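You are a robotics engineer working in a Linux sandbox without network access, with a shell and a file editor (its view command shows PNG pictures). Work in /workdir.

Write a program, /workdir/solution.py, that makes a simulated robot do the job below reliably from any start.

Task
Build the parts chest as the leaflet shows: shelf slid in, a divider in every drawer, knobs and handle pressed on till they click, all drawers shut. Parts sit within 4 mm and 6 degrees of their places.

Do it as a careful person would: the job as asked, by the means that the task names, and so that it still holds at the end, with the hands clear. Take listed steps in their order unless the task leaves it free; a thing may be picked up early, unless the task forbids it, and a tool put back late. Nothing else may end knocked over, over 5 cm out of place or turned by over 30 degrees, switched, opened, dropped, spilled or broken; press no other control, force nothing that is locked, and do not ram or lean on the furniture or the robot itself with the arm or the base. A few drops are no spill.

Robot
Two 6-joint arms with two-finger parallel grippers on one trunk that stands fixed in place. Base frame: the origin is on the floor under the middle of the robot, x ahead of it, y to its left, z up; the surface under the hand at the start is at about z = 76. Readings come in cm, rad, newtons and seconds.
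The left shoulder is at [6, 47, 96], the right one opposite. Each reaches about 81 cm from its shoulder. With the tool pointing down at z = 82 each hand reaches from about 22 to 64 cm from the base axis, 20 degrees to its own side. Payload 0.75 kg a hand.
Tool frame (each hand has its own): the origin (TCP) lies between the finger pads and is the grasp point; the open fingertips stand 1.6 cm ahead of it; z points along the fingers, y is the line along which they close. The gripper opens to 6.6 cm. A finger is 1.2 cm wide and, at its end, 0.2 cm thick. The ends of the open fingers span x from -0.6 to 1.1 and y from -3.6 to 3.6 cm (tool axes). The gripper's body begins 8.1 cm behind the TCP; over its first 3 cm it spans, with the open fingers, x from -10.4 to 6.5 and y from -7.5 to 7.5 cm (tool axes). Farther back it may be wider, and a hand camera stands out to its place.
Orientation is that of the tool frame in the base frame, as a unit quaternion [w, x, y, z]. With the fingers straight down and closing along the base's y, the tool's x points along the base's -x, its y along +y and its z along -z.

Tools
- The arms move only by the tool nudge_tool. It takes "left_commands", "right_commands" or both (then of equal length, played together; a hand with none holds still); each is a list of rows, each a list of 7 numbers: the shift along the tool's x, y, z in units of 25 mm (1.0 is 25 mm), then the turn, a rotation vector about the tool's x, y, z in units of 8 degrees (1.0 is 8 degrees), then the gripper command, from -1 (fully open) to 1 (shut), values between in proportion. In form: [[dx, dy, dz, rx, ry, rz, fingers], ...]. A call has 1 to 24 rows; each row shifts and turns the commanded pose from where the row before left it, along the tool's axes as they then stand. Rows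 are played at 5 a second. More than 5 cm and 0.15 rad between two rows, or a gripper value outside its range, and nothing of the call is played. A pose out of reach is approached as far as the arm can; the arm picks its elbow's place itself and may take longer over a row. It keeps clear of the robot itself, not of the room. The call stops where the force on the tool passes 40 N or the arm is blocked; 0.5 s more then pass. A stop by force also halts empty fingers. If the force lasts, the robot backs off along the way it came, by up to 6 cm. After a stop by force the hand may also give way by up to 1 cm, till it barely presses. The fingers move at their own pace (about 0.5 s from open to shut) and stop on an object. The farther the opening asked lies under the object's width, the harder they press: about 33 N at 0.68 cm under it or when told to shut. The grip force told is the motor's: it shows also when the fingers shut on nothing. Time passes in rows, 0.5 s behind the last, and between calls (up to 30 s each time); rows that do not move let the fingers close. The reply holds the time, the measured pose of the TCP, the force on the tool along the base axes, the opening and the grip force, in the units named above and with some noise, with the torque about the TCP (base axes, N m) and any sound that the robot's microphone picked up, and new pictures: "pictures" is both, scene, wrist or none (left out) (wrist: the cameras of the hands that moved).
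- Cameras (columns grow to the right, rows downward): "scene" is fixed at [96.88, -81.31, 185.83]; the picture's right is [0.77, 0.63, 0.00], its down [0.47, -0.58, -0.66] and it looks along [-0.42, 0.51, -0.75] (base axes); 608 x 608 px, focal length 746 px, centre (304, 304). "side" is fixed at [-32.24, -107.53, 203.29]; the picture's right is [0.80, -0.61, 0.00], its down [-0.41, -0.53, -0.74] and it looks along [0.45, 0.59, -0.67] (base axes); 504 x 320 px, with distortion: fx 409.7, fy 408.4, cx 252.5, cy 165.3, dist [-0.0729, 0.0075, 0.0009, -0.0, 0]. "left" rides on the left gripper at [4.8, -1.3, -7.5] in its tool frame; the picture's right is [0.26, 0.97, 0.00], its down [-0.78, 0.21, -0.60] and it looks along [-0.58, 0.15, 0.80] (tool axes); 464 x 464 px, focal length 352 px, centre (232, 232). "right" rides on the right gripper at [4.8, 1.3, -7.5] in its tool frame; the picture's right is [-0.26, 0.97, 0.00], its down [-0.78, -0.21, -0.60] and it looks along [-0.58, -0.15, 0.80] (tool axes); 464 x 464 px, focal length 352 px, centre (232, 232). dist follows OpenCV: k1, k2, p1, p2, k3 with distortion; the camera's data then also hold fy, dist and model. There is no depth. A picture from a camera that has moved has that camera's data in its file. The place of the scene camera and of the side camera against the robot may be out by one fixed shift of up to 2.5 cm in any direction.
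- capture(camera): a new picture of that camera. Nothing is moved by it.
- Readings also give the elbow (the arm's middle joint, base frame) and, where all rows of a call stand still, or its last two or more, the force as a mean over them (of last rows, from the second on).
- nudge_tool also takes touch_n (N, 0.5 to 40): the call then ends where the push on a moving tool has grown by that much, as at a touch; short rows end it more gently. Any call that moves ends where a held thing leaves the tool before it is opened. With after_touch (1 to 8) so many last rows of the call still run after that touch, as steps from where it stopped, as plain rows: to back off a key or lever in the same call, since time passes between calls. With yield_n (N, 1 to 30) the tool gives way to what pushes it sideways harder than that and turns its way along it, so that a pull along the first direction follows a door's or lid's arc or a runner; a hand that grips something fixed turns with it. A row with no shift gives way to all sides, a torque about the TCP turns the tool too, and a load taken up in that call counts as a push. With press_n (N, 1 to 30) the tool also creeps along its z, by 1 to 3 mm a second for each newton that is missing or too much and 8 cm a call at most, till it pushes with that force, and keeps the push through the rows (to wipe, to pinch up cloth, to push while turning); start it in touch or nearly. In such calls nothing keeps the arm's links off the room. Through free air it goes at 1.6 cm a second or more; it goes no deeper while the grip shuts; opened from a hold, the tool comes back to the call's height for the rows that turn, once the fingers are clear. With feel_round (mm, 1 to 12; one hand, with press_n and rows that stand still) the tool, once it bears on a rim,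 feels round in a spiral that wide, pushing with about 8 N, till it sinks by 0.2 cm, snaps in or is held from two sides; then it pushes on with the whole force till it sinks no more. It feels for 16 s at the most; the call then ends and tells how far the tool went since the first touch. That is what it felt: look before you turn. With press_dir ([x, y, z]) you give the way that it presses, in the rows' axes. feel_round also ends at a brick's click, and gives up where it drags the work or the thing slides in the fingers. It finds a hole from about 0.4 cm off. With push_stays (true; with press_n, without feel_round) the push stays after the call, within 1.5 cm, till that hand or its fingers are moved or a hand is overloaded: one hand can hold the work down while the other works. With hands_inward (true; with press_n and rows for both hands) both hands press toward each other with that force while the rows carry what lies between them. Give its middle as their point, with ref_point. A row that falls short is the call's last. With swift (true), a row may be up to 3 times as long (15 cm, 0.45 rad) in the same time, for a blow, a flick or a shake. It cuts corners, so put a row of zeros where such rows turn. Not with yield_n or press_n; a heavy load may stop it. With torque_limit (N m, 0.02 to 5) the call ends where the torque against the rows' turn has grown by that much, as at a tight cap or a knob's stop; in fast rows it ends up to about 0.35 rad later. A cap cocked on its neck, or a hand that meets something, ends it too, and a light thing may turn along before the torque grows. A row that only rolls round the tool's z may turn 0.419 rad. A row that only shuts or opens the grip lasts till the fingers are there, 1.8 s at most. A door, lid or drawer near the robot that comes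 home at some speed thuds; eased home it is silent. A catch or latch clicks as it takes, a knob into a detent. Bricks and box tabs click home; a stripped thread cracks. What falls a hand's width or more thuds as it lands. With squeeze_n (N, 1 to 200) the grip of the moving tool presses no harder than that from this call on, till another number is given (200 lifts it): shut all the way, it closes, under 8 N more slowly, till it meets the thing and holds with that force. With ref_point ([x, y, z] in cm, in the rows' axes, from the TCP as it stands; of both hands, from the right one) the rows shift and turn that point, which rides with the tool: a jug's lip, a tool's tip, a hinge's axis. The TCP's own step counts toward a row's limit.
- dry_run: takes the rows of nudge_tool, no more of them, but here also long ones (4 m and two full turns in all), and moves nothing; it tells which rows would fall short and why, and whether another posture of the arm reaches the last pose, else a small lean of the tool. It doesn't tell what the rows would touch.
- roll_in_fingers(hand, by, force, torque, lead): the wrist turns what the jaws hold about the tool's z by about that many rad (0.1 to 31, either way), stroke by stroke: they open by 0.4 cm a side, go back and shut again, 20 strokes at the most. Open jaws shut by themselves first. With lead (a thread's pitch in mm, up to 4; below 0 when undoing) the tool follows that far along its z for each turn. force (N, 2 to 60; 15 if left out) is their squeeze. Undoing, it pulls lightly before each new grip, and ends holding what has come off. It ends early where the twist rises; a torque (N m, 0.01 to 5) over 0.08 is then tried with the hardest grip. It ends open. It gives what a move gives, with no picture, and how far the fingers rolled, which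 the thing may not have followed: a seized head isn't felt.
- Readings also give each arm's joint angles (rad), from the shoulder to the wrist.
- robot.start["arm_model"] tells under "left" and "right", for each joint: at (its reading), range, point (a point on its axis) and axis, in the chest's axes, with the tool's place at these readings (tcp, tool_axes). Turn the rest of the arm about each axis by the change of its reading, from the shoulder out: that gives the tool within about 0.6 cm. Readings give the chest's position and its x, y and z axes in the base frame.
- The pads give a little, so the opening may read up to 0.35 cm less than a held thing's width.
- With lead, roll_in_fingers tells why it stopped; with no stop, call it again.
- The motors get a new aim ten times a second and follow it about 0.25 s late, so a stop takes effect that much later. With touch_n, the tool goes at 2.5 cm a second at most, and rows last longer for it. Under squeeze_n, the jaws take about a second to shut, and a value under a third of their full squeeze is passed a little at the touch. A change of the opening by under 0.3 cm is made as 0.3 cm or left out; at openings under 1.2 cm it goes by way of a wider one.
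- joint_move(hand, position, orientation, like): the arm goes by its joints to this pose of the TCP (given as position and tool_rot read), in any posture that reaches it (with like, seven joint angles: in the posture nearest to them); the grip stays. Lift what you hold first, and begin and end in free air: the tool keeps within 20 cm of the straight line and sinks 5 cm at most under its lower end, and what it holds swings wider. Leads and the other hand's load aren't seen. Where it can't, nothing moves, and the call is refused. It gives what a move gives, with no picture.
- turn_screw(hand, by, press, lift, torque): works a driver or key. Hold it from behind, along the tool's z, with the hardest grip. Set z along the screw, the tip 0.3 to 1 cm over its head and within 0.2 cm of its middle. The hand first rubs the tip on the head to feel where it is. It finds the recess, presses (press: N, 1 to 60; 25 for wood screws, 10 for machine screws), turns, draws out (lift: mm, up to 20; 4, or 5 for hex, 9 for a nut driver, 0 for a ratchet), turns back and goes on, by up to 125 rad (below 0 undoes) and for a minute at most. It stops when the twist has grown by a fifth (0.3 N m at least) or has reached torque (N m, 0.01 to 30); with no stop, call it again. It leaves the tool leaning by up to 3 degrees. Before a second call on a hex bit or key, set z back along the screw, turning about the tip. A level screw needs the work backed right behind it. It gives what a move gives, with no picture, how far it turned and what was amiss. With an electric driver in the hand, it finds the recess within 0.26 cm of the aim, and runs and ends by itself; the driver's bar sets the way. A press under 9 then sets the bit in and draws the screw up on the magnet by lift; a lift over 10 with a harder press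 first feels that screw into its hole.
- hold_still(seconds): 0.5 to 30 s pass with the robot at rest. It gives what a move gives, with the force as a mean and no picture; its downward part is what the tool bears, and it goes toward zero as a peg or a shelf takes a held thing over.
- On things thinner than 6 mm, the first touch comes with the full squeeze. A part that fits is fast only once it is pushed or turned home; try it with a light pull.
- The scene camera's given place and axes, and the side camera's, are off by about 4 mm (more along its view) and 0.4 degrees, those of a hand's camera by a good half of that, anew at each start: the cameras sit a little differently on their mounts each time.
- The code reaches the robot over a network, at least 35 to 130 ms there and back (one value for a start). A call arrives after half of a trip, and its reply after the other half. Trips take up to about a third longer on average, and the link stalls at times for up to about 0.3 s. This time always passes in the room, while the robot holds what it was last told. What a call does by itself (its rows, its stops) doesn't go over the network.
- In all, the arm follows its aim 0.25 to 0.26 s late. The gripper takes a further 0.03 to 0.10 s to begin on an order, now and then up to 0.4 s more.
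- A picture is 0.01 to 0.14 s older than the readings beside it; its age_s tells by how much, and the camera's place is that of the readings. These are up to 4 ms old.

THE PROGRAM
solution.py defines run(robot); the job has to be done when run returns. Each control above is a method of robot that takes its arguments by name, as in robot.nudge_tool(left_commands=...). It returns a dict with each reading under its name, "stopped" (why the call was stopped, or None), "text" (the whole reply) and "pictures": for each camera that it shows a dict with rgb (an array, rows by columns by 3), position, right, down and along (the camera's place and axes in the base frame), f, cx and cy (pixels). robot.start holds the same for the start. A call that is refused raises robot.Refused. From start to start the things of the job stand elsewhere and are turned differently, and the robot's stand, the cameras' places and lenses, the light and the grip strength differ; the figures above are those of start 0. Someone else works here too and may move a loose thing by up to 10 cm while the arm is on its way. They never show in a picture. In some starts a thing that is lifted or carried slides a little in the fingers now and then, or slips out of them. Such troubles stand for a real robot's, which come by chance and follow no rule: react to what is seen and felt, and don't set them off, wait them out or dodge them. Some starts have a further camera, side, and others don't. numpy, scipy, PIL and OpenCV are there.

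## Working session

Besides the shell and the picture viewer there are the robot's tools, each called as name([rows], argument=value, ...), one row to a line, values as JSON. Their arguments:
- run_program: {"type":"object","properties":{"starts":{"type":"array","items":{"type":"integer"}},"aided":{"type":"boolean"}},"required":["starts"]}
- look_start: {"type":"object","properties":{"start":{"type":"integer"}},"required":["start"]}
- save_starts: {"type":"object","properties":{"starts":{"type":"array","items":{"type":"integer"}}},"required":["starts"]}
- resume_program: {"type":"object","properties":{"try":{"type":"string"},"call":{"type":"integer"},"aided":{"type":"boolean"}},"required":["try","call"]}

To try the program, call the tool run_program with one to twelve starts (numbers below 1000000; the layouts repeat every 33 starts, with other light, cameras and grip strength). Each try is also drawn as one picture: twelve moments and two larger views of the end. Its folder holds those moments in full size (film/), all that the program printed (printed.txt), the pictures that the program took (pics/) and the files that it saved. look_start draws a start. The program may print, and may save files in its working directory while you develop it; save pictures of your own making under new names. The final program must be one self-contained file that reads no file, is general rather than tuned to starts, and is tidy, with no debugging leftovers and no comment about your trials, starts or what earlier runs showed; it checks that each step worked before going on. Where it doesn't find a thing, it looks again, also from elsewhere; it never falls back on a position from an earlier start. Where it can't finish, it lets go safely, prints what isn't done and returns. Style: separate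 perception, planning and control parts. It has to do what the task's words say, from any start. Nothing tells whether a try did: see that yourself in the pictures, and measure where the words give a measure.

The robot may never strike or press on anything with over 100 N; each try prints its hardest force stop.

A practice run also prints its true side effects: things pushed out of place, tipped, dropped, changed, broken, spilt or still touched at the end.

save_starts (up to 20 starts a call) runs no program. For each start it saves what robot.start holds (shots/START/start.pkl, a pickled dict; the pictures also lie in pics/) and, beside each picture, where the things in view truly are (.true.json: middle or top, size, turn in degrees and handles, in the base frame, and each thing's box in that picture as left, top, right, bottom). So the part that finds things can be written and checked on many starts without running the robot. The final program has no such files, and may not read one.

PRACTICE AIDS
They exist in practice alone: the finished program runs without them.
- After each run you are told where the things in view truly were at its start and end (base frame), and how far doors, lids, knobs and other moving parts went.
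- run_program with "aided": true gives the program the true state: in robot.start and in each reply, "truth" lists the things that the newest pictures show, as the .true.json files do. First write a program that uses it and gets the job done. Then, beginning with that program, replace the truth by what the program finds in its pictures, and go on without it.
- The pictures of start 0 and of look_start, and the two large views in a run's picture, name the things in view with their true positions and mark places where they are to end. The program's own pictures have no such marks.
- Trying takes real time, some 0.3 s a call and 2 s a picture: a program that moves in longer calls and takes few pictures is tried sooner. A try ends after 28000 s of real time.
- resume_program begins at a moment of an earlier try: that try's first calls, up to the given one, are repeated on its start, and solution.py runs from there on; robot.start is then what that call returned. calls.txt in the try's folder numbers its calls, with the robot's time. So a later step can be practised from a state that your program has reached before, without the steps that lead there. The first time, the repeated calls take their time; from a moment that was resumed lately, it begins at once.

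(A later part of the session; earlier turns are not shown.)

```bash
cd /workdir/dev; cat src/47* src/48*
```

```text
# ---------------------------------------------------------------------------
# Perception: keeping stock of what stands where
# ---------------------------------------------------------------------------

STOCK = {LEAFLET: 1, CASE: 1, LONG_STRIP: 1, RACK: 1, SHORT_STRIP: 1,
         DIVIDER: 6, DRAWER: 6, SHELF: 1, REST: 1, KNOB: 6, HANDLE: 1}
PARTS = (CASE, SHELF, DIVIDER, KNOB, DRAWER, HANDLE)
UPRIGHT = math.cos(3 * DEG)


class Thing:
    """A loose thing or a part of one. The frames of its fitted parts are told in its own.

    A shelf is shaken if its case has been carried since it was first home.
    """

    def __init__(self, shape):
        self.shape, self.frame, self.fitted = shape, np.eye(4), []
        self.seat, self.home, self.shaken, self.setbacks = None, False, False, 0

    def placed(self, frame=None):
        frame = self.frame if frame is None else frame
        return [(self.shape, frame)] + [entry for part in self.fitted for entry in part.placed(frame @ part.frame)]

    @property
    def look(self):
        """The shape that it shows. Drawers have too much play in their bays to serve as marks of the case."""
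        whole = self.shape
        for part in self.fitted:
            whole = whole.joined(part.look, part.frame[:3, 3], part.home and part.shape not in (DRAWER, HANDLE))
        return whole

    def parts(self, shape):
        return [part for part in self.fitted if part.shape is shape]

    @property
    def askew(self):
        return self.shape is DRAWER and bool(self.frame[2, 2] < UPRIGHT)

    @property
    def overturned(self):
        return self.askew and bool(self.frame[2, 2] < -0.7)

    @property
    def radius(self):
        return float(np.linalg.norm(self.shape.high[:2]))

    @property
    def underside(self):
        return np.vstack([apply(seat, shape.underside) for shape, seat in self.placed(np.eye(4))
                          if shape is self.shape or shape is KNOB])


class World:
    """The things on the bench and in the hands, and those that have gone from their last known places.

    Shunned are the frames to which no path has been found in the present step.
    """

    def __init__(self):
        self.things, self.lost, self.shunned = [], [], []
        self.edge, self.clutter, self.blind = None, np.zeros((0, 2)), np.zeros((0, 2))

    def all(self, shape):
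        return [thing for thing in self.things if thing.shape is shape]

    def placed(self, *without):
        return [entry for thing in self.things if thing not in without for entry in thing.placed()]

    def lacking(self, shape):
        entries = self.placed() + [entry for thing in self.lost for entry in thing.placed()[1:]]
        return STOCK[shape] - sum(entry[0] is shape for entry in entries)

    def lose(self, thing):
        if thing in self.things:
            self.things.remove(thing)
            self.lost.append(thing)

    def regain(self, thing):
        self.lost.remove(thing)
        self.things.append(thing)

    def nearest_lost(self, shape, frame):
        """The distance to the nearest lost thing of a shape, and that thing."""
        return min(((distance(thing.frame, frame), thing) for thing in self.lost if thing.shape is shape),
                   key=lambda entry: entry[0], default=(math.inf, None))

    def fit(self, part, target, seat, short=0 * Z):
        self.things.remove(part)
        part.seat, part.frame = seat, shifted(seat, short)
        part.home, part.shaken = not np.any(short), False
        target.fitted.append(part)

    def unfit(self, part, target):
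        target.fitted.remove(part)
        part.frame = target.frame @ part.frame
        self.lost.append(part)


def align_arms(arms, views):
    """Swivels both arms' calibrations about their shoulders so that they see the case in the same place.

    Few specks of the bench show to both hands, so those alone tie the arms to each other only loosely.
    """
    finders = [Finder([view for view in views if view.arm is arm], World()) for arm in arms]
    starts = [frame for finder in finders for frame in finder.case(1)]
    seen = [best_fits([finder.fit(CASE, start, level_ways(0.6, 2 * DEG), 8) for start in starts], 0.75)
            for finder in finders]
    if not all(seen):
        return
    first, second = (frames[0][:3, 3] for frames in seen)
    ways = np.c_[cross(Z, first - arms[0].shoulder), -cross(Z, second - arms[1].shoulder)]
    swivels = np.linalg.solve(ways[:2], (second - first)[:2])
    log("swivels", swivels / DEG)
    if np.abs(swivels).max() < 4 * DEG:
        for arm, swivel in zip(arms, swivels):
            arm.set_calibration(arm.calibration + swivel * np.eye(12)[0])
        for view in views:
            view.update()


def confirm_things(world, finder, held):
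    """Sharpens the poses of the things that the views bear out, and loses those that they deny."""
    for thing in [thing for thing in world.things if thing not in held]:
        frame, support, count = finder.fit(thing.look, thing.frame, level_ways(0.2, 2 * DEG))
        if thing.shape is KNOB and 0.55 < support < 0.85:
            frame, support, count = refit_knob((frame, support, count), frame, nearest_views(finder.views, frame, 3),
                                               level_ways(0.15, 7 * DEG), finder.blockers(frame))
        log("confirm", thing.shape.name, dd(thing.frame, frame), round(support, 2), count)
        if count >= 12 and support < (0.7 if thing.shape is DRAWER else 0.55):
            world.lose(thing)
        elif count >= 12:
            doubtful = thing.shape in (CASE, DRAWER) and not thing.parts(SHELF)
            thing.frame = finder.faced(thing, frame, 6) if doubtful else frame


def search_things(world, finder, shape):
    """Finds those that are lacking of a shape; each is taken for the lost one that was nearest."""
    frames = finder.find(shape, world.lacking(shape))
    for frame in sorted(frames, key=lambda found: world.nearest_lost(shape, found)[0]):
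        known = world.nearest_lost(shape, frame)[1]
        thing = known or Thing(shape)
        if shape in (CASE, DRAWER):
            frame = finder.faced(thing, frame, 100 if thing.parts(SHELF) else 6 if known or shape is DRAWER else 0)
        log("found", shape.name, desc(frame), known and dd(known.frame, frame))
        thing.frame = frame
        for divider in thing.parts(DIVIDER):
            divider.home &= frame[2, 2] > 0.7
        if known:
            world.lost.remove(known)
        world.things.append(thing)


def take_stock(world, views, held=()):
    finder = Finder(views, world)
    world.edge = world.edge or finder.bench_edge()
    confirm_things(world, finder, held)
    for shape in STOCK:
        if world.lacking(shape) > 0:
            search_things(world, finder, shape)
        for thing in [thing for thing in world.lost if thing.shape is shape and shape not in PARTS]:
            world.regain(thing)
    if not held:
        world.clutter = finder.clutter()
        world.blind = finder.blind_spots() if any(map(world.lacking, PARTS)) else np.zeros((0, 2))
# ---------------------------------------------------------------------------
# Perception: measuring one thing in a picture from close by
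# ---------------------------------------------------------------------------


def fit_standing(thing, view, others):
    """The frame of a thing that stands on the bench, or None if it is not near its known place."""
    tilts = tilting_ways(0.15, 1.5 * DEG) if thing.askew or thing.shape is SHELF else tilting_ways(0.08, 0.2 * DEG)
    ways = level_ways(0.3, (6 if thing.shape is KNOB else 3) * DEG) + tilts
    frame, support, count = fit_widely(thing.look, thing.frame, [view], ways, others)
    if thing.shape is KNOB and support < 0.9:
        frame, support, count = refit_knob((frame, support, count), thing.frame, [view], ways, others)
    log("measure", thing.shape.name, desc(frame), dd(thing.frame, frame), round(support, 2), count)
    shot("m", view, thing.placed(frame))
    return frame if support > (0.45 if distance(frame, thing.frame) < 0.4 else 0.62) else None


def slid_frames(thing, frame, tool):
    """Where a thing may be that has slid far between the pads, or has also swivelled under its weight."""
    axis, pads = tool[:3, 1], apply(tool, Z * 0.8)
    down = unit(axis[2] * axis - Z)
    aside = [shifted(frame, side * 0.8 * cross(down, axis) + drop * down) for side in (-1, 1) for drop in (0, 0.9)]
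    lower = [shifted(frame, drop * down) for drop in (0.7, 1.3, 1.9, 2.5)]
    droop = np.sign(cross(apply(frame, thing.shape.middle) - pads, -Z) @ axis) * 16 * DEG
    return aside + lower + [pose(pads, rotation(droop * axis)) @ shifted(low, -pads) for low in lower]


def stray_edges(shape, frame, view):
    """The share of a plain box's outline in a picture that is taken up by edges which are not its own."""
    corners = view.project(apply(frame, list(itertools.product(*zip(shape.low, shape.high)))))[0]
    outline = cv2.convexHull(np.clip(corners, -9000, 9000).astype(np.int32))
    inside = cv2.fillConvexPoly(np.zeros_like(view.clear), outline, 1)
    points, spans = seen_pieces(shape, frame, view, Solids([(shape, frame)]))
    pieces = view.project(np.stack([points - spans / 2, points + spans / 2], 1))[0]
    cv2.polylines(inside, pieces.astype(np.int32), False, 0, 9)
    contrast = np.hypot(*np.gradient(view.tones[..., 0]))[inside & view.clear > 0]
    return float(ramp(contrast, 0.02, 0.05).sum() / (len(contrast) + 1))


def fit_held(thing, frame, view, others):
    """The frame of the thing between the fingers, which may have slid from a frame; None if it does not show."""
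    ways = held_ways(thing.shape, view.tool, frame, 0.2, 3 * DEG)
    fits = [fit_widely(thing.look, frame, [view], ways, others)]
    if fits[0][1] < (0.88 if thing.shape is DRAWER else 0.68) and thing.shape is not HANDLE:
        far = [fit_edges(thing.look, start, [view], ways, others) for start in slid_frames(thing, frame, view.tool)]
        fits += [fit for fit in far if fit[1] > 0.68 and apply(fit[0], thing.underside)[:, 2].min() > TABLE_Z - 0.6]
    if thing.shape is DRAWER:
        fits = [(fitted, support - max(0.0, stray_edges(thing.look, fitted, view) - 0.1), count)
                for fitted, support, count in fits]
    fitted, support, count = max(fits, key=lambda fit: fit[1] - 4 / (fit[2] + 1) + 0.05 * (fit is fits[0]))
    log("hold", thing.shape.name, dd(frame, fitted), round(support, 2), count, len(fits))
    shot("h", view, thing.placed(fitted))
    return fitted if support > 0.55 else None


def fit_seated(part, target, frame, way, view):
    """How far a part is short of its seat on a target at some frame, or None if it does not show there."""
    others = [(target.shape, frame)] + [entry for other in target.fitted if other is not part
                                        for entry in other.placed(frame @ other.frame) if entry[0].opaque]
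    ways = [np.r_[frame[:3, :3] @ axis * (0.3 if axis @ way else 0.07), 0, 0, 0] for axis in np.eye(3)]
    ways.append(np.r_[0, 0, 0, Z * 0.7 * DEG])
    fitted, support, count = fit_widely(part.look, frame @ part.frame, [view], ways, others)
    log("seated", part.shape.name, dd(frame @ part.seat, fitted), round(support, 2), count, true_offset(None, part.shape, target, part.seat))
    shot("home", view, part.placed(fitted))
    shows = support > (0.78 if part.shape is HANDLE else 0.55) and count >= 8
    return float((part.seat - inverse(frame) @ fitted)[:3, 3] @ way) if shows else None
```

```bash
cd /workdir/dev; cat src/80*
```

```text
# ---------------------------------------------------------------------------
# Control: the steps of the leaflet
# ---------------------------------------------------------------------------

HOME = 0.25
KNOB_FORCES, HANDLE_FORCES = (7, 13, 16.5, 19), (6, 13, 20, 26, 31, 36)
PATIENCE, MOST_STEPS = 7, 120


class Builder(Worker):
    """Fits the parts together."""

    def __init__(self, rig):
        super().__init__(rig)
        self.stations = Stations(self.world, self.left.arm, self.right.arm)
        self.checked, self.trouble = False, None

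    def loose(self, shape, without=None):
        """The things of a shape that are not fitted anywhere and have no part of some other shape."""
        things = [thing for thing in self.world.all(shape) if not thing.parts(without)]
        if not things:
            raise Failure(f"no {shape.name} is found")
        return things

    @property
    def case(self):
        return self.loose(CASE)[0]

    def choose(self, things, worth):
        """The thing to do a step with. It counts as having failed until the step is done."""
        thing = self.stations.readiest(things, worth)
        thing.setbacks += 1
        return thing

    def gauge(self, part, target, view):
        """Measures how far a part is from being home; returns its target's frame as seen, or None."""
        frame = self.measure(target, view)
        short = fit_seated(part, target, frame, WAYS_IN[part.shape], view)
        if short is None:
            return None
        part.home = short < HOME and part.shape is not HANDLE
        part.frame = shifted(part.seat, -WAYS_IN[part.shape] * max(short, 0.0))
        return frame

    def push_home(self, part, target):
        """Pushes a part with the shut fingertips until it is seen, or for the handle heard, to be home."""
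        ways, unseen = [(arm, push) for arm in self.free_arms for push in PUSHES[part.shape]], 0
        self.open_up(target, lambda relief, frames: push_costs(ways, part, relief, frames).min(1))
        for aside in (0, 0, 2.3, -2.3, 0):
            costs = push_costs(ways, part, self.relief(target), target.frame[None])[0]
            if costs.min() == np.inf:
                raise NoWay(f"no way to push the {part.shape.name} home")
            arm, push = ways[costs.argmin()]
            hand = self.rig.hands[arm.side]
            log("PUSH HOME", part.shape.name, hand.side, push.yaw, push.pitch, push.lean, costs.min())
            lookout = target.frame @ push_poses(part, push)[0]
            frame = self.gauge(part, target, self.travel_and_look(hand, lookout, FULL_OPENING))
            if part.home:
                return
            if frame is None:
                arm.setbacks[push] += 1
                unseen += 1
                if unseen == 3:
                    self.world.unfit(part, target)
                    break
                continue
            frame = frame @ pose(Y * aside * (part.shape is HANDLE))
            lookout, start, end = (frame @ tool for tool in push_poses(part, push))
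            hand.open_to(0)
            hand.steer(start, 0.12, 4)
            if part.shape is HANDLE:
                hand.bear([shifted(start, -0.6 * Z)], 0.5)
                part.home = self.press([hand], -Z, apply(hand.tool, FINGERTIP), HANDLE_FORCES)
            else:
                hand.bear([end], 0.5)
                log("pushed", dd(end, hand.tool))
            part.frame = part.seat
            hand.follow([straight(hand.tool, start, 2.0), straight(start, lookout, 2.0)])
            if part.home:
                return
        raise Failure(f"the {part.shape.name} does not go home")

    def slide_in(self, hand, seat, entry, slant=0.0):
        """Sets the part in a hand into the case's front, as deep as the fingers can follow."""
        part, case = hand.held, self.case
        docking = Docking(self, hand, case, slanted(part.shape, seat, slant), X, X * part.shape.high[0])
        mouth = mouth_depth(part.shape, seat)
        self.travel(hand, docking.goal(entry[0][2] * Z - X * (mouth + 1.6)))
        if part.shape is SHELF:
            side = self.other(hand).arm.sign
            sights = [(CASE_FRONT - back, side * 8.2, seat[2, 3] + z) for back in (0.1, 1.5) for z in (0.7, 2, 3.5)]
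            docking.post_watcher([-X * mouth, -X * 2], sights, [(1, -0.5 * side, -0.5)])
        docking.enter(mouth, entry, 0.5)
        docking.seat, short = seat, shortfall(seat @ inverse(hand.hold), hand.grip.opening)
        stops = [entry[-1][2] * (Z + share * Z) / 2 - X * (short + share * (mouth - entry[-1][0] - short))
                 for share in np.linspace(0.9, 0, 10)]
        stops = list(itertools.takewhile(docking.reaches, stops))
        docking.move(*stops[:1], *stops[1:][-1:])
        docking.sight(0.25)
        log("SLID", docking.offset(), -short)
        if -docking.offset()[0] > mouth - part.shape.high[0] - 0.5:
            raise Failure(f"the {part.shape.name} sticks in the case")
        docking.leave(-docking.offset()[0], *np.array([(-0.2, 0, 1.0), (-3.0, 0, 3.0)]) @ case.frame[:3, :3].T)

    def set_upright(self, drawer):
        """One that lies upside down is first stood on its back."""
        for least in (-0.7, UPRIGHT):
            self.shift(drawer, lambda relief, frames: np.where(frames[:, 2, 2] < least, np.inf, 0.0))

    def fit_shelf(self):
        """Afterward the bench is looked over again, for what the shelf and the case have hidden."""
        shelf, case = self.loose(SHELF)[0], self.case
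        case.setbacks += 1
        self.shift(case, self.stations.case_for_shelf)
        hand = self.fetch(shelf, self.stations.shelf_ways(self.relief(case, shelf), case))
        if hand.grip.yaw:
            hand.hold = turned(hand.hold)
        self.slide_in(hand, SHELF_SEAT, SHELF_ENTRY)
        self.regroup()

    def divider_ways(self, hand):
        """The divider that the hand holds or can best take, and the ways to take it."""
        if hand.held:
            return hand.held, [(hand.arm, hand.grip, 0.0)]
        divider = self.choose(self.loose(DIVIDER), lambda relief, frames: np.full(1, np.inf))
        costs = grip_costs(hand.arm, self.relief(divider), divider.frame[None], DIVIDER_GRIPS)[0]
        if costs.min() == np.inf:
            self.make_room_at(divider, functools.partial(readiness, [(hand.arm, grip, 0.0) for grip in DIVIDER_GRIPS]))
        return divider, finite_ways(hand.arm, DIVIDER_GRIPS, costs)

    def store_drawers(self):
        """Clears the middle of the bench of the drawers that wait for their knobs."""
        for drawer in self.world.all(DRAWER):
            if drawer.fitted and not drawer.parts(KNOB) and drawer.frame[1, 3] < STORE_Y - 2:
                self.shift(drawer, self.stations.stored(self.stations.holding_ways))

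    def fit_divider(self):
        hand = self.right
        self.store_drawers()
        divider, ways = self.divider_ways(hand)
        if not ways:
            return

        def worth(relief, frames):
            return self.stations.dividing_costs(ways, relief, frames).min(1)

        drawer = self.choose(self.loose(DRAWER, DIVIDER), worth)
        self.shift(drawer, worth)
        relief = self.relief(drawer, divider)
        if not hand.held:
            self.take(hand, divider, ways[self.stations.dividing_costs(ways, relief, drawer.frame[None]).argmin()][1])
        seat = twins(DIVIDER_SEAT)[divider_costs(hand.arm, relief, drawer.frame[None], hand.grip).argmin()]
        mouth = DRAWER_TOP - GROOVE[2]
        docking = Docking(self, hand, drawer, seat, -Z, 0 * Z)
        self.travel(hand, docking.goal(Z * (mouth + 1.5)))
        sights = [(GROOVE[0] + x, y, DRAWER_TOP + 0.2) for x in (-0.5, 0.5) for y in (-2.4, 0, 2.4)]
        docking.post_watcher([Z * mouth, 0 * Z], sights, [(1, 0, -0.7), (-1, 0, -0.7)])
        evidence = [facing_evidence(drawer, docking.anchor if view.arm is hand.arm else drawer.frame, [view],
                                    self.blockers(view, drawer)) for view in docking.sight(0.3)]
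        log("FACING", np.round(evidence, 1))
        if sum(evidence) < 0:
            drawer.frame, docking.anchor, docking.seat = map(turned, (drawer.frame, docking.anchor, seat))
        docking.enter(mouth, [0.35 * Z, -1.3 * Z], 0.25)
        docking.move(-Z * 0.05, step=0.5)
        log("DOWN", docking.offset())
        if docking.offset()[2] > 1.1:
            raise Failure("the divider sticks in the drawer")
        docking.leave(HOME, hovering(hand.tool)[:3, 3] - hand.tool[:3, 3])
        self.gauge(divider, drawer, self.rig.views(hand.open_to(FULL_OPENING, pictures="wrist"))[0])

    def fit_knob(self):
        stations = self.stations
        for_holding = functools.partial(readiness, stations.holding_ways)
        for_pressing = functools.partial(readiness, stations.knob_ways)
        drawer = self.choose(self.loose(DRAWER, KNOB), for_holding)
        self.shift(drawer, for_holding)
        knob = self.choose(self.loose(KNOB), for_pressing)
        self.shift(knob, for_pressing)
        self.shift(drawer, for_holding)
        presser = self.fetch(knob, stations.knob_ways)
        holder, grip = self.best_way(drawer, stations.holding_ways)
        frame, seat = plan_meeting(holder.arm, presser.arm, self.relief(drawer), grip.pose, presser.grip.pose)
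        log("MEET", desc(frame), dd(KNOB_SEAT, seat))
        waiting = frame @ seat @ presser.grip.pose
        self.travel(presser, shifted(waiting, Y * (-18 - waiting[1, 3]) + Z))
        self.take(holder, drawer, grip)
        self.check_hold(holder, self.travel_and_look(holder, frame @ inverse(holder.hold)))
        docking = Docking(self, presser, drawer, seat, X, X * PIN_LENGTH)
        self.travel(presser, docking.goal(-X * 4))
        docking.sight(0.25)
        docking.steer(-X * (PIN_LENGTH + 1.5))
        for _ in docking.attempts(PIN_LENGTH, [-0.35 * X, 0.6 * X], 0.3):
            if docking.press(KNOB_FORCES, 5 * DEG):
                break
            fingers = apply(inverse(presser.hold), finger_points(round(presser.opening, 1)))
            if fingers[np.abs(fingers[:, 2]) < 2.5, 0].max() > 0:
                raise Failure("the knob has slid too far back between the fingers")
        docking.seat = KNOB_SEAT
        docking.leave(0, Z - 5 * drawer.frame[:3, 0])
        self.park(presser)
        self.put_down(holder, stations.stored(stations.sliding_ways))

    def fit_drawer(self):
        case = self.case
        if not case.parts(DRAWER):
            self.shift(case, self.stations.case_for_drawers)
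        for part in case.fitted:
            if not part.home:
                return self.push_home(part, case)
        bay = next(bay for bay in BAYS if all(part.seat is not bay for part in case.fitted))
        ways = self.stations.bay_ways(self.relief(case), case, bay)
        if not ways:
            return self.open_up(case, lambda relief, frames: slide_costs(
                self.left.arm, relief, frames, DRAWER, [bay], SLIDING_GRIPS).min(1))
        drawer = self.choose(self.loose(DRAWER), functools.partial(readiness, ways))
        self.slide_in(self.fetch(drawer, ways), bay, *bay_entry(bay))

    def fit_handle(self):
        handle, case = self.loose(HANDLE)[0], self.case
        self.open_up(case, self.stations.case_for_handle)
        relief = self.relief(handle)
        hand = self.fetch(handle, self.stations.handle_ways(relief, case))
        seat = twins(HANDLE_SEAT)[handle_costs(hand.arm, relief, case.frame[None], hand.grip).argmin()]
        docking = Docking(self, hand, case, seat, -Z, *[(0, y, -HANDLE_PIN) for y in (-SOCKET_Y, SOCKET_Y)])
        self.travel(hand, docking.goal(Z * 3))
        sights = [(x, y, SOCKET_TOP + 0.4) for x in (-0.6, 0.6) for y in (-SOCKET_Y, SOCKET_Y)]
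        gripped = np.sign((seat @ inverse(hand.hold))[1, 3])
        docking.post_watcher([Z, 0 * Z], sights, [(x, gripped, -0.65) for x in (-0.5, 0.5)])
        docking.sight(0.3)
        docking.enter(HANDLE_PIN, [0.35 * Z, -0.5 * Z], 0.35)
        clicked = docking.press(HANDLE_FORCES[:2])
        back = -hand.tool[:3, 2]
        docking.leave(0 if clicked else HOME, 2 * back * (1, 1, 0), Z + 4.5 * back)

    def check_drawers(self):
        """Has every drawer looked at once more."""
        for drawer in self.case.parts(DRAWER):
            drawer.home = False
        self.checked = True

    def undone(self):
        """The steps that are left, each with its name, in the leaflet's order."""
        holders = self.world.things + self.world.lost
        holders += [part for thing in holders for part in thing.parts(DRAWER)]
        steps = [("setting a drawer upright", functools.partial(self.set_upright, thing))
                 for thing in self.world.things if thing.askew and thing not in self.held]
        for shape, step in ((SHELF, self.fit_shelf), (DIVIDER, self.fit_divider), (KNOB, self.fit_knob),
                            (DRAWER, self.fit_drawer), (HANDLE, self.fit_handle)):
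            fitted = [(part, target) for target in holders for part in target.parts(shape)]
            steps += [(f"pushing a {shape.name} home", functools.partial(self.push_home, part, target))
                      for part, target in fitted if not part.home and not part.shaken]
            steps += [(f"fitting a {shape.name}", step)] * (STOCK[shape] - len(fitted))
        return steps + [("checking that the drawers are shut", self.check_drawers)] * (not self.checked)

    def build(self):
        """Does the steps one by one. After a failure it looks the bench over and goes on from what it finds."""
        failures, recovery = 0, self.survey
        for _ in range(MOST_STEPS):
            if not self.undone() or failures >= PATIENCE:
                return
            try:
                if recovery:
                    recovery()
                _, step = self.undone()[0]
                log("=====", _)
                step()
                failures, recovery = 0, None
                self.forget_setbacks()
            except MISHAPS as mishap:
                log("FAILURE", mishap, where(), "" if isinstance(mishap, Failure) else "NUMERIC")
                failures, self.trouble = failures + 1, mishap
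                recovery = self.regroup if self.world.edge else self.survey

    def forget_setbacks(self):
        self.world.shunned.clear()
        for hand in self.hands:
            hand.arm.setbacks.clear()
        for thing in self.world.things:
            thing.setbacks = 0


def run(robot):
    builder = Builder(Rig(robot))
    builder.build()
    builder.let_go()
    left = collections.Counter(name for name, _ in builder.undone())
    if left:
        print("Not done:", ", ".join(f"{name} ({count})" for name, count in left.items()))
        print("Last trouble:", builder.trouble)
    else:
        print("The chest is built.")
```

```bash
cd /workdir/dev; cat src/70*
```

```text
# ---------------------------------------------------------------------------
# Control: looking for things, taking them and putting them down
# ---------------------------------------------------------------------------

# TCP x, distance to the hand's own side, z; then yaw, pitch and lean toward the middle, in degrees
TOUR = [((36, 3, 101), (5, 0, 0)), ((44, 8, 101), (55, 5, 0)), ((50, 12, 98), (-70, -10, 22)),
        ((50, 12, 102), (35, 14, 0)), ((33, 18, 102), (10, -16, 0)), ((51, 22, 103), (25, 0, 0)),
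        ((45, 30, 94), (120, -12, -25)), ((33, 33, 102), (10, -18, 0)), ((43, 42, 103), (15, 10, 0)),
        ((42, 60, 99), (85, -8, -12)), ((35, 54, 102), (0, -10, 6)), ((43, 40, 95), (-80, -5, 12))]
PARKED = ((30, 38, 104), (15, 0, 0))
MOST_SLIDES = {DRAWER: 1.3, SHELF: 0.85}


class Moved(Failure):
    """A thing is found to stand otherwise than the plan supposed."""


def stop_pose(hand, stop):
    (x, y, z), (yaw, pitch, lean) = stop
    sign = hand.arm.sign
    return pose((x, sign * y, z), tool_axes(-sign * yaw * DEG, pitch * DEG, -sign * lean * DEG))


class Worker:
    """The robot with what it knows of the bench."""

    def __init__(self, rig):
        self.rig, self.world = rig, World()
        self.right, self.left = self.hands = rig.hands["right"], rig.hands["left"]

    @property
    def held(self):
        return [hand.held for hand in self.hands if hand.held]

    @property
    def free_hands(self):
        return [hand for hand in self.hands if not hand.held]

    @property
    def free_arms(self):
        return [hand.arm for hand in self.free_hands]

    def other(self, hand):
        return self.left if hand is self.right else self.right

    def relief(self, *without):
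        return Relief(self.world, *self.held, *without)

    def go(self, hand, goal, opening=None, **options):
        """Moves a hand through free air, clear of the things and of the other hand, and opens it on the way."""
        rising, crossing, landing = plan_path(hand.arm, self.relief(), self.other(hand).body, hand.tool, goal,
                                              [hand.opening] + [opening] * bool(opening), hand.held, hand.hold)
        hand.refuge = None
        if rising:
            hand.follow(rising)
        if opening:
            hand.set_opening(opening)
        if landing:
            hand.follow(crossing)
            hand.steer(crossing[-1][-1], 0.3, 1, turn=2 * DEG)
        reply = hand.follow(landing or crossing, **options)
        hand.refuge = goal
        return reply

    def park(self, hand):
        if distance(hand.tool, stop_pose(hand, PARKED)) > 5:
            self.go(hand, stop_pose(hand, PARKED))

    def travel(self, hand, goal, opening=None, **options):
        if not self.other(hand).held:
            with contextlib.suppress(NoWay):
                self.park(self.other(hand))
        return self.go(hand, goal, opening, **options)

    def travel_and_look(self, hand, goal, opening=None):
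        return self.rig.views(self.travel(hand, goal, opening, rest=1, pictures="wrist"))[0]

    def tour(self):
        """Pictures of the bench from high above it, taken by the hands that are free."""
        views = []
        for hand in self.free_hands:
            hand.set_opening(FULL_OPENING)
            hand.refuge = None
        for stops in zip(TOUR, TOUR[6:] + TOUR[:6]):
            paths = {hand: [swing(hand.arm, hand.tool, stop_pose(hand, stop))]
                     for hand, stop in zip(self.hands, stops) if not hand.held}
            views += self.rig.views(self.rig.follow(paths, rest=2, pictures="wrist"))
        keep("tour", views)
        return views

    def peeks(self, places):
        """Pictures of some places on the bench from low down, from each hand that can get them."""
        views, sights = [], np.c_[places, np.full(len(places), TABLE_Z + KNOB_RADIUS)]
        for hand in self.free_hands:
            with contextlib.suppress(NoWay):
                parked = body_balls(self.other(hand).arm, stop_pose(self.other(hand), PARKED), FULL_OPENING)
                goal = plan_watch(hand.arm, self.relief(), Solids(self.world.placed()),
                                  [self.other(hand).body if self.other(hand).held else parked], sights, [-Z])
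                views.append(self.travel_and_look(hand, goal))
        keep("peek", views)
        return views

    def survey(self):
        """Takes stock of the bench; where parts are lacking it looks again from elsewhere."""
        world, views = self.world, self.tour()
        if world.edge is None:
            gap, count = calibrate({hand.side: hand.arm for hand in self.hands}, views)
            log("calibration", gap, count)
            if gap > 0.25 or count < 100:
                raise Failure("the hands' pictures of the bench do not agree")
            for hand in self.hands:
                hand.arm.bench_colour = bench_colour([view for view in views if view.arm is hand.arm])
            align_arms([hand.arm for hand in self.hands], views)
        take_stock(world, views, self.held)
        places = [thing.frame[None, :2, 3] for thing in world.lost] + [world.blind[::20]] * bool(len(world.blind))
        more = [view for spot in places for view in self.peeks(spot)]
        if more:
            take_stock(world, views + more, self.held)
        for hand in self.free_hands:
            self.park(hand)

    def blockers(self, view, *without):
        """What may hide things in a picture, but for the fingers of the hand that took it."""
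        return ([entry for entry in self.world.placed(*without) if entry[0] in (CASE, DRAWER, SHELF, DIVIDER, KNOB)]
                + [(hand_shape(round(hand.opening, 1)), hand.tool) for hand in self.hands if hand.arm is not view.arm])

    def measure(self, thing, view):
        """The frame of a thing on the bench as one camera sees it; what is known of its place follows."""
        frame = fit_standing(thing, view, self.blockers(view, thing))
        if frame is None:
            self.world.lose(thing)
            raise Failure(f"the {thing.shape.name} is not where it was")
        thing.frame = frame if thing.askew or thing.shape is SHELF else along_bench(thing.frame, frame)
        return frame

    def measure_hold(self, hand, view):
        """Finds the thing between the fingers anew, and tells whether it shows there.

        The case only swivels, and rights itself as it is set down.
        """
        thing = hand.held
        if thing.shape is CASE:
            return True
        frame = fit_held(thing, view.tool @ hand.hold, view, self.blockers(view, thing))
        if frame is not None:
            thing.frame, hand.hold = frame, inverse(view.tool) @ frame
        return frame is not None

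    def check_hold(self, hand, view):
        """A drawer or a shelf that has slid to the very fingertips has to be put down and taken again."""
        shape, seen = hand.held.shape, self.measure_hold(hand, view)
        if shape in MOST_SLIDES and not (seen and distance(inverse(hand.hold), hand.grip.pose) < MOST_SLIDES[shape]):
            raise Failure(f"the {shape.name} has slid in the fingers")

    def close_on(self, hand, thing, grip):
        hand.grip, planned = grip, thing.frame
        over, up = clearing_height(thing, grip), planned[:3, 2] if grip in WALL_GRIPS else Z
        view = self.travel_and_look(hand, hovering(planned @ grip.approach, over + 1.7, up), grip.opening)
        for last in (False, True):
            seen = self.measure(thing, view)
            change = difference(planned, seen)
            if np.linalg.norm(change[:3]) > 1.2 or np.linalg.norm(change[3:]) > 12 * DEG:
                hand.move(hand.refuge)
                hand.grip = None
                raise Moved(f"the {thing.shape.name} has moved")
            goal = seen @ grip.approach
            hand.steer(hovering(goal, over, up), 0.15, 3)
            view = None if last else hand.look()
        hand.steer(goal, 0.15, 3, step=1.0)
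        log("at grip", dd(goal, hand.tool))
        hand.open_to(0)
        log("closed", hand.opening)
        if not hand.feels_thing():
            raise Failure(f"the fingers missed the {thing.shape.name}")
        off = difference(inverse(hand.tool) @ seen, inverse(grip.approach))
        hand.held, hand.hold = thing, nudged(inverse(grip.pose), -off * (1, 0, 1, 0, 1, 0))

    def take(self, hand, thing, grip):
        log("TAKE", thing.shape.name, hand.side, grip.tips, grip.yaw, grip.pitch, grip.lean, desc(thing.frame))
        self.close_on(hand, thing, grip)
        for part in thing.parts(SHELF) + thing.parts(DRAWER):
            part.home, part.shaken = False, (part.shaken or part.home) and not thing.parts(DRAWER)
        for offset in ways_out(self.world, thing):
            hand.bear([shifted(hand.tool, offset)], 1.0)
        before, after = (apply(frame, thing.underside)[:, 2].min() for frame in (thing.frame, hand.tool @ hand.hold))
        hand.refuge = hand.origin = hand.arm.within_reach(shifted(hand.tool, Z * (1.9 + max(0.0, before - after))))
        hand.steer(hand.origin, 0.4, 3, step=1.0, turn=2.5 * DEG)
        self.check_hold(hand, hand.look())

    def put(self, hand, frame):
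        thing = hand.held
        log("PUT", thing.shape.name, desc(frame))
        above = hand.arm.within_reach(shifted(setting_down(frame[None], hand.hold, hand.grip.opening)[0], Z * 1.6))
        try:
            self.measure_hold(hand, self.travel_and_look(hand, above))
        except NoWay:
            self.world.shunned.append(frame)
            raise
        goal = setting_down(frame[None], hand.hold, hand.grip.opening)[0]
        hand.move(shifted(goal, Z * 0.4), 1.0)
        hand.bear([shifted(goal, -Z * (0.5 if thing.shape is CASE else 0.1))], 0.5)
        thing.frame = along_bench(frame, hand.tool @ hand.hold)
        hand.refuge = hand.arm.within_reach(hovering(hand.tool, clearing_height(thing, hand.grip) + 1.7))
        hand.release()
        self.measure(thing, hand.move_and_look(hand.refuge))

    def put_down(self, hand, worth=None):
        for _ in range(5):
            spot = plan_put(hand.arm, self.world, hand.held, hand.hold, hand.grip.opening, worth)
            with contextlib.suppress(NoWay):
                return self.put(hand, spot)
        raise NoWay(f"no clear path to put down the {hand.held.shape.name}")

    def carry(self, thing, arm, grip, spot):
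        self.take(self.rig.hands[arm.side], thing, grip)
        self.put(self.rig.hands[arm.side], spot)
        thing.setbacks = min(thing.setbacks, 1)

    def make_room(self, thing, plan, *spared):
        """Moves a neighbour that hinders a plan for a thing."""
        others = [other for other in self.world.things if movable(other) and other not in (thing, *spared, *self.held)]
        other, worth = plan_room(self.free_arms, self.world, thing, others, plan)
        log("MAKE ROOM for", thing.shape.name, other.shape.name)
        self.shift(other, worth, thing, *spared)

    def make_room_at(self, thing, worth):
        """Moves a neighbour for whose sake nothing can be done with a thing where it stands."""
        def plan(world):
            if worth(Relief(world, thing), thing.frame[None])[0] == np.inf:
                raise NoWay(f"no room at the {thing.shape.name}")
        self.make_room(thing, plan)

    def open_up(self, thing, worth):
        """If nothing can be done with a thing where it stands, moves a neighbour or, failing that, the thing."""
        for _ in range(4):
            if worth(self.relief(thing), thing.frame[None])[0] < np.inf:
                return
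            try:
                self.make_room_at(thing, worth)
            except NoWay:
                self.shift(thing, worth)

    def shift(self, thing, worth, *spared):
        """Moves a thing, in as many moves as that takes, to a place where worth is low."""
        def plan(world):
            return plan_move(self.free_arms, world, thing, worth)

        for _ in range(12):
            try:
                move = plan(self.world)
            except NoWay:
                if len(spared) > 1:
                    raise
                self.make_room(thing, plan, *spared)
                continue
            if move is None:
                return
            clearing = thing.shape is CASE and plan_clearing(self.free_arms, self.world, thing, move[2])
            if clearing:
                log("MAKE WAY", clearing[0].shape.name)
                self.shift(*clearing, thing)
                continue
            with contextlib.suppress(Moved):
                self.carry(thing, *move)
        raise Failure(f"the {thing.shape.name} does not get where it is needed")

    def best_way(self, thing, ways):
        """The hand and the grip of the best of the ways (arm, grip, cost of going on) to take a thing."""
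        costs = way_costs(ways, self.relief(thing), thing.frame[None])[0]
        if costs.min() == np.inf:
            raise NoWay(f"no way to take the {thing.shape.name}")
        arm, grip, _ = ways[costs.argmin()]
        return self.rig.hands[arm.side], grip

    def fetch(self, thing, ways):
        """Takes a thing in one of the ways, after moving it if need be; returns the hand."""
        if not ways:
            raise NoWay(f"no way to fit the {thing.shape.name}")
        for _ in range(3):
            self.shift(thing, functools.partial(readiness, ways))
            hand, grip = self.best_way(thing, ways)
            with contextlib.suppress(Moved):
                self.take(hand, thing, grip)
                return hand
        raise Failure(f"the {thing.shape.name} keeps moving")

    def press(self, hands, way, point, forces, twist=0.0):
        """Pushes harder and harder until it clicks, and tells if it did. A second hand backs the work.

        If that does not do it, a twist under the load may free a pin that binds.
        """
        clicks = self.rig.clicks

        def push(force):
            reply = self.rig.play({hand: hand.rows_to_push(sign * force * way, point)
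                                   for hand, sign in zip(hands, (1, -1))})
            log("PUSH", force, hands[0].tool[:3, 3], reply.get(hands[0].side + "_wrist_force"), extras(reply))
            return reply["stopped"]

        for force in forces:
            if push(force) or self.rig.clicks > clicks:
                break
        else:
            if twist:
                self.rig.play({hand: hand.rows_to_twist(twist * way, point) if hand is hands[0] else []
                               for hand in hands})
                log("PUSH twist", self.rig.clicks > clicks)
        push(0)
        return self.rig.clicks > clicks

    def back_out(self, hand):
        """Brings a hand into free air after a failure; if it has no thing any more, that is lost."""
        if hand.grip:
            hand.arm.setbacks[hand.grip] += 1
            if hand.held and not hand.feels_thing():
                hand.held.frame = hand.tool @ hand.hold
                self.world.lose(hand.held)
            if hand.held not in self.world.things:
                hand.release()
        hand.push = np.zeros(6)
        with contextlib.suppress(Failure):
            hand.move(hand.arm.within_reach(shifted(hand.tool, 2 * Z)) if hand.refuge is None else hand.refuge)

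    def regroup(self):
        """Frees the hands and looks the bench over. A divider would not stand, so it stays in the hand."""
        for hand in self.hands:
            self.back_out(hand)
        for hand in self.hands:
            if hand.held and hand.held.shape is DIVIDER:
                self.travel(hand, hand.arm.within_reach(shifted(hand.origin, 2.5 * Z)))
            elif hand.held:
                self.put_down(hand)
        for hand in self.free_hands:
            self.withdraw(hand)
        self.survey()

    def withdraw(self, hand):
        """Parks a hand, by way of a place straight above if no path is found."""
        try:
            self.park(hand)
        except NoWay:
            hand.move(hand.arm.within_reach(shifted(hand.tool, 6 * Z)))
            self.park(hand)

    def let_go(self):
        """Puts down whatever the hands hold and takes them out of the way."""
        for hand in self.hands:
            with contextlib.suppress(*MISHAPS):
                self.back_out(hand)
                if hand.held:
                    self.put_down(hand)
            with contextlib.suppress(*MISHAPS):
                if hand.held:
                    lowering = straight(hand.tool, shifted(hand.tool, -12 * Z), 0.5)
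                    self.rig.play({hand: hand.rows_along([lowering])}, touch_n=6)
                    hand.release()
                self.withdraw(hand)
```

```bash
cd /workdir/runs; for d in 03[0-5]_*; do n=$(grep -c FAILURE $d/printed.txt); echo "$d $n $(tail -2 $d/printed.txt | tr '\n' ' ' | cut -c1-150)"; done
```

```text
030_start232 0 <run_path>.Failure: stopped in row 16 (left hand): the held thing left the tool; the commanded pose is now the measured one 
030_start233 0 ['+---++', '++-+++'] 
030_start235 0 ['-+-+-+', '++-+++'] 
030_start236 0 <run_path>.Failure: the drawer has slid in the fingers 
030_start238 0 <run_path>.Failure: the drawer is not where it was 
030_start240 0 ['-+-+++', '++++++'] 
030_start241 0 ['++++++', '-+++++'] 
030_start243 0 ['++-+++', '-+-?++'] 
030_start245 0 <run_path>.Failure: stopped in row 13 (left hand): the held thing left the tool; the commanded pose is now the measured one 
030_start247 0 <run_path>.Failure: the shelf does not go home 
031_start233 0 ['++++++++', '++++++++'] 
031_start235 0 ['+++-++++', '++++++++'] 
031_start240 0 ['++++++++', '++++-+-+'] 
031_start243 0 ['++++++++', '++++-+++'] 
031_start248 0 ['+++?++++', '-++?++++'] 
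031_start250 0 ['++++++++', '++++++++'] 
031_start252 0 ['+++-++++', '+++++-++'] 
031_start255 0 ['++++++++', '++++++++'] 
031_start258 0 ['+++++-++', '++++++++'] 
031_start260 0 ['++++++++', '++++++++'] 
032_start273 0 1513 calls 1 failures; left 0 
032_start274 0 1531 calls 2 failures; left 0 
032_start275 0 1596 calls 1 failures; left 0 
032_start276 0 1705 calls 1 failures; left 0 
032_start277 0 1511 calls 8 failures; left 9 
032_start278 0 278 calls 7 failures; left 21 
032_start279 0 1441 calls 0 failures; left 0 
032_start281 0 1534 calls 0 failures; left 0 
032_start283 0 1437 calls 2 failures; left 0 
032_start284 0 1447 calls 1 failures; left 0 
032_start286 0 1618 calls 1 failures; left 0 
032_start287 0 1630 calls 1 failures; left 0 
033_start302 0 1545 calls 1 failures; left 0 
033_start310 0 1528 calls 0 failures; left 0 
033_start311 0 1695 calls 2 failures; left 0 
033_start315 0 1676 calls 1 failures; left 0 
033_start318 0 1843 calls 0 failures; left 0 
033_start321 0 1488 calls 1 failures; left 0 
033_start322 0 1624 calls 2 failures; left 0 
033_start323 0 1847 calls 1 failures; left 0 
033_start325 0 2421 calls 13 failures; left 2 
033_start326 0 1509 calls 1 failures; left 0 
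033_start327 0 1784 calls 3 failures; left 0 
033_start329 0 1549 calls 0 failures; left 0 
034_start400 0 The chest is built. 
034_start401 0 The chest is built. 
034_start402 0 The chest is built. 
034_start403 0 The chest is built. 
034_start404 0 The chest is built. 
034_start405 0 The chest is built. 
034_start406 0 The chest is built. 
034_start407 0 The chest is built. 
034_start408 0 The chest is built. 
034_start409 0 The chest is built. 
034_start410 0 The chest is built. 
034_start411 0 The chest is built. 
035_start412 0 1483 calls 0 failures; left 0 
035_start413 0 1781 calls 4 failures; left 0 
035_start414 0 1856 calls 17 failures; left 10 
035_start415 0 1506 calls 2 failures; left 0 
035_start416 0 1498 calls 0 failures; left 0 
035_start417 0 2007 calls 1 failures; left 0 
035_start418 0 1489 calls 0 failures; left 0 
035_start419 0 1514 calls 0 failures; left 0 
035_start420 0 1490 calls 1 failures; left 0 
035_start421 0 1652 calls 1 failures; left 0 
035_start422 0 1644 calls 1 failures; left 0 
035_start423 0 1647 calls 3 failures; left 0 
```

```bash
cd /workdir/runs; grep -h FAILURE 03[2-5]_*/printed.txt | sed -E 's/^.*FAILURE //' | sed -E 's/[0-9]+//g' | cut -c1-110 | sort | uniq -c | sort -rn | head -50
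```

```text
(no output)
```

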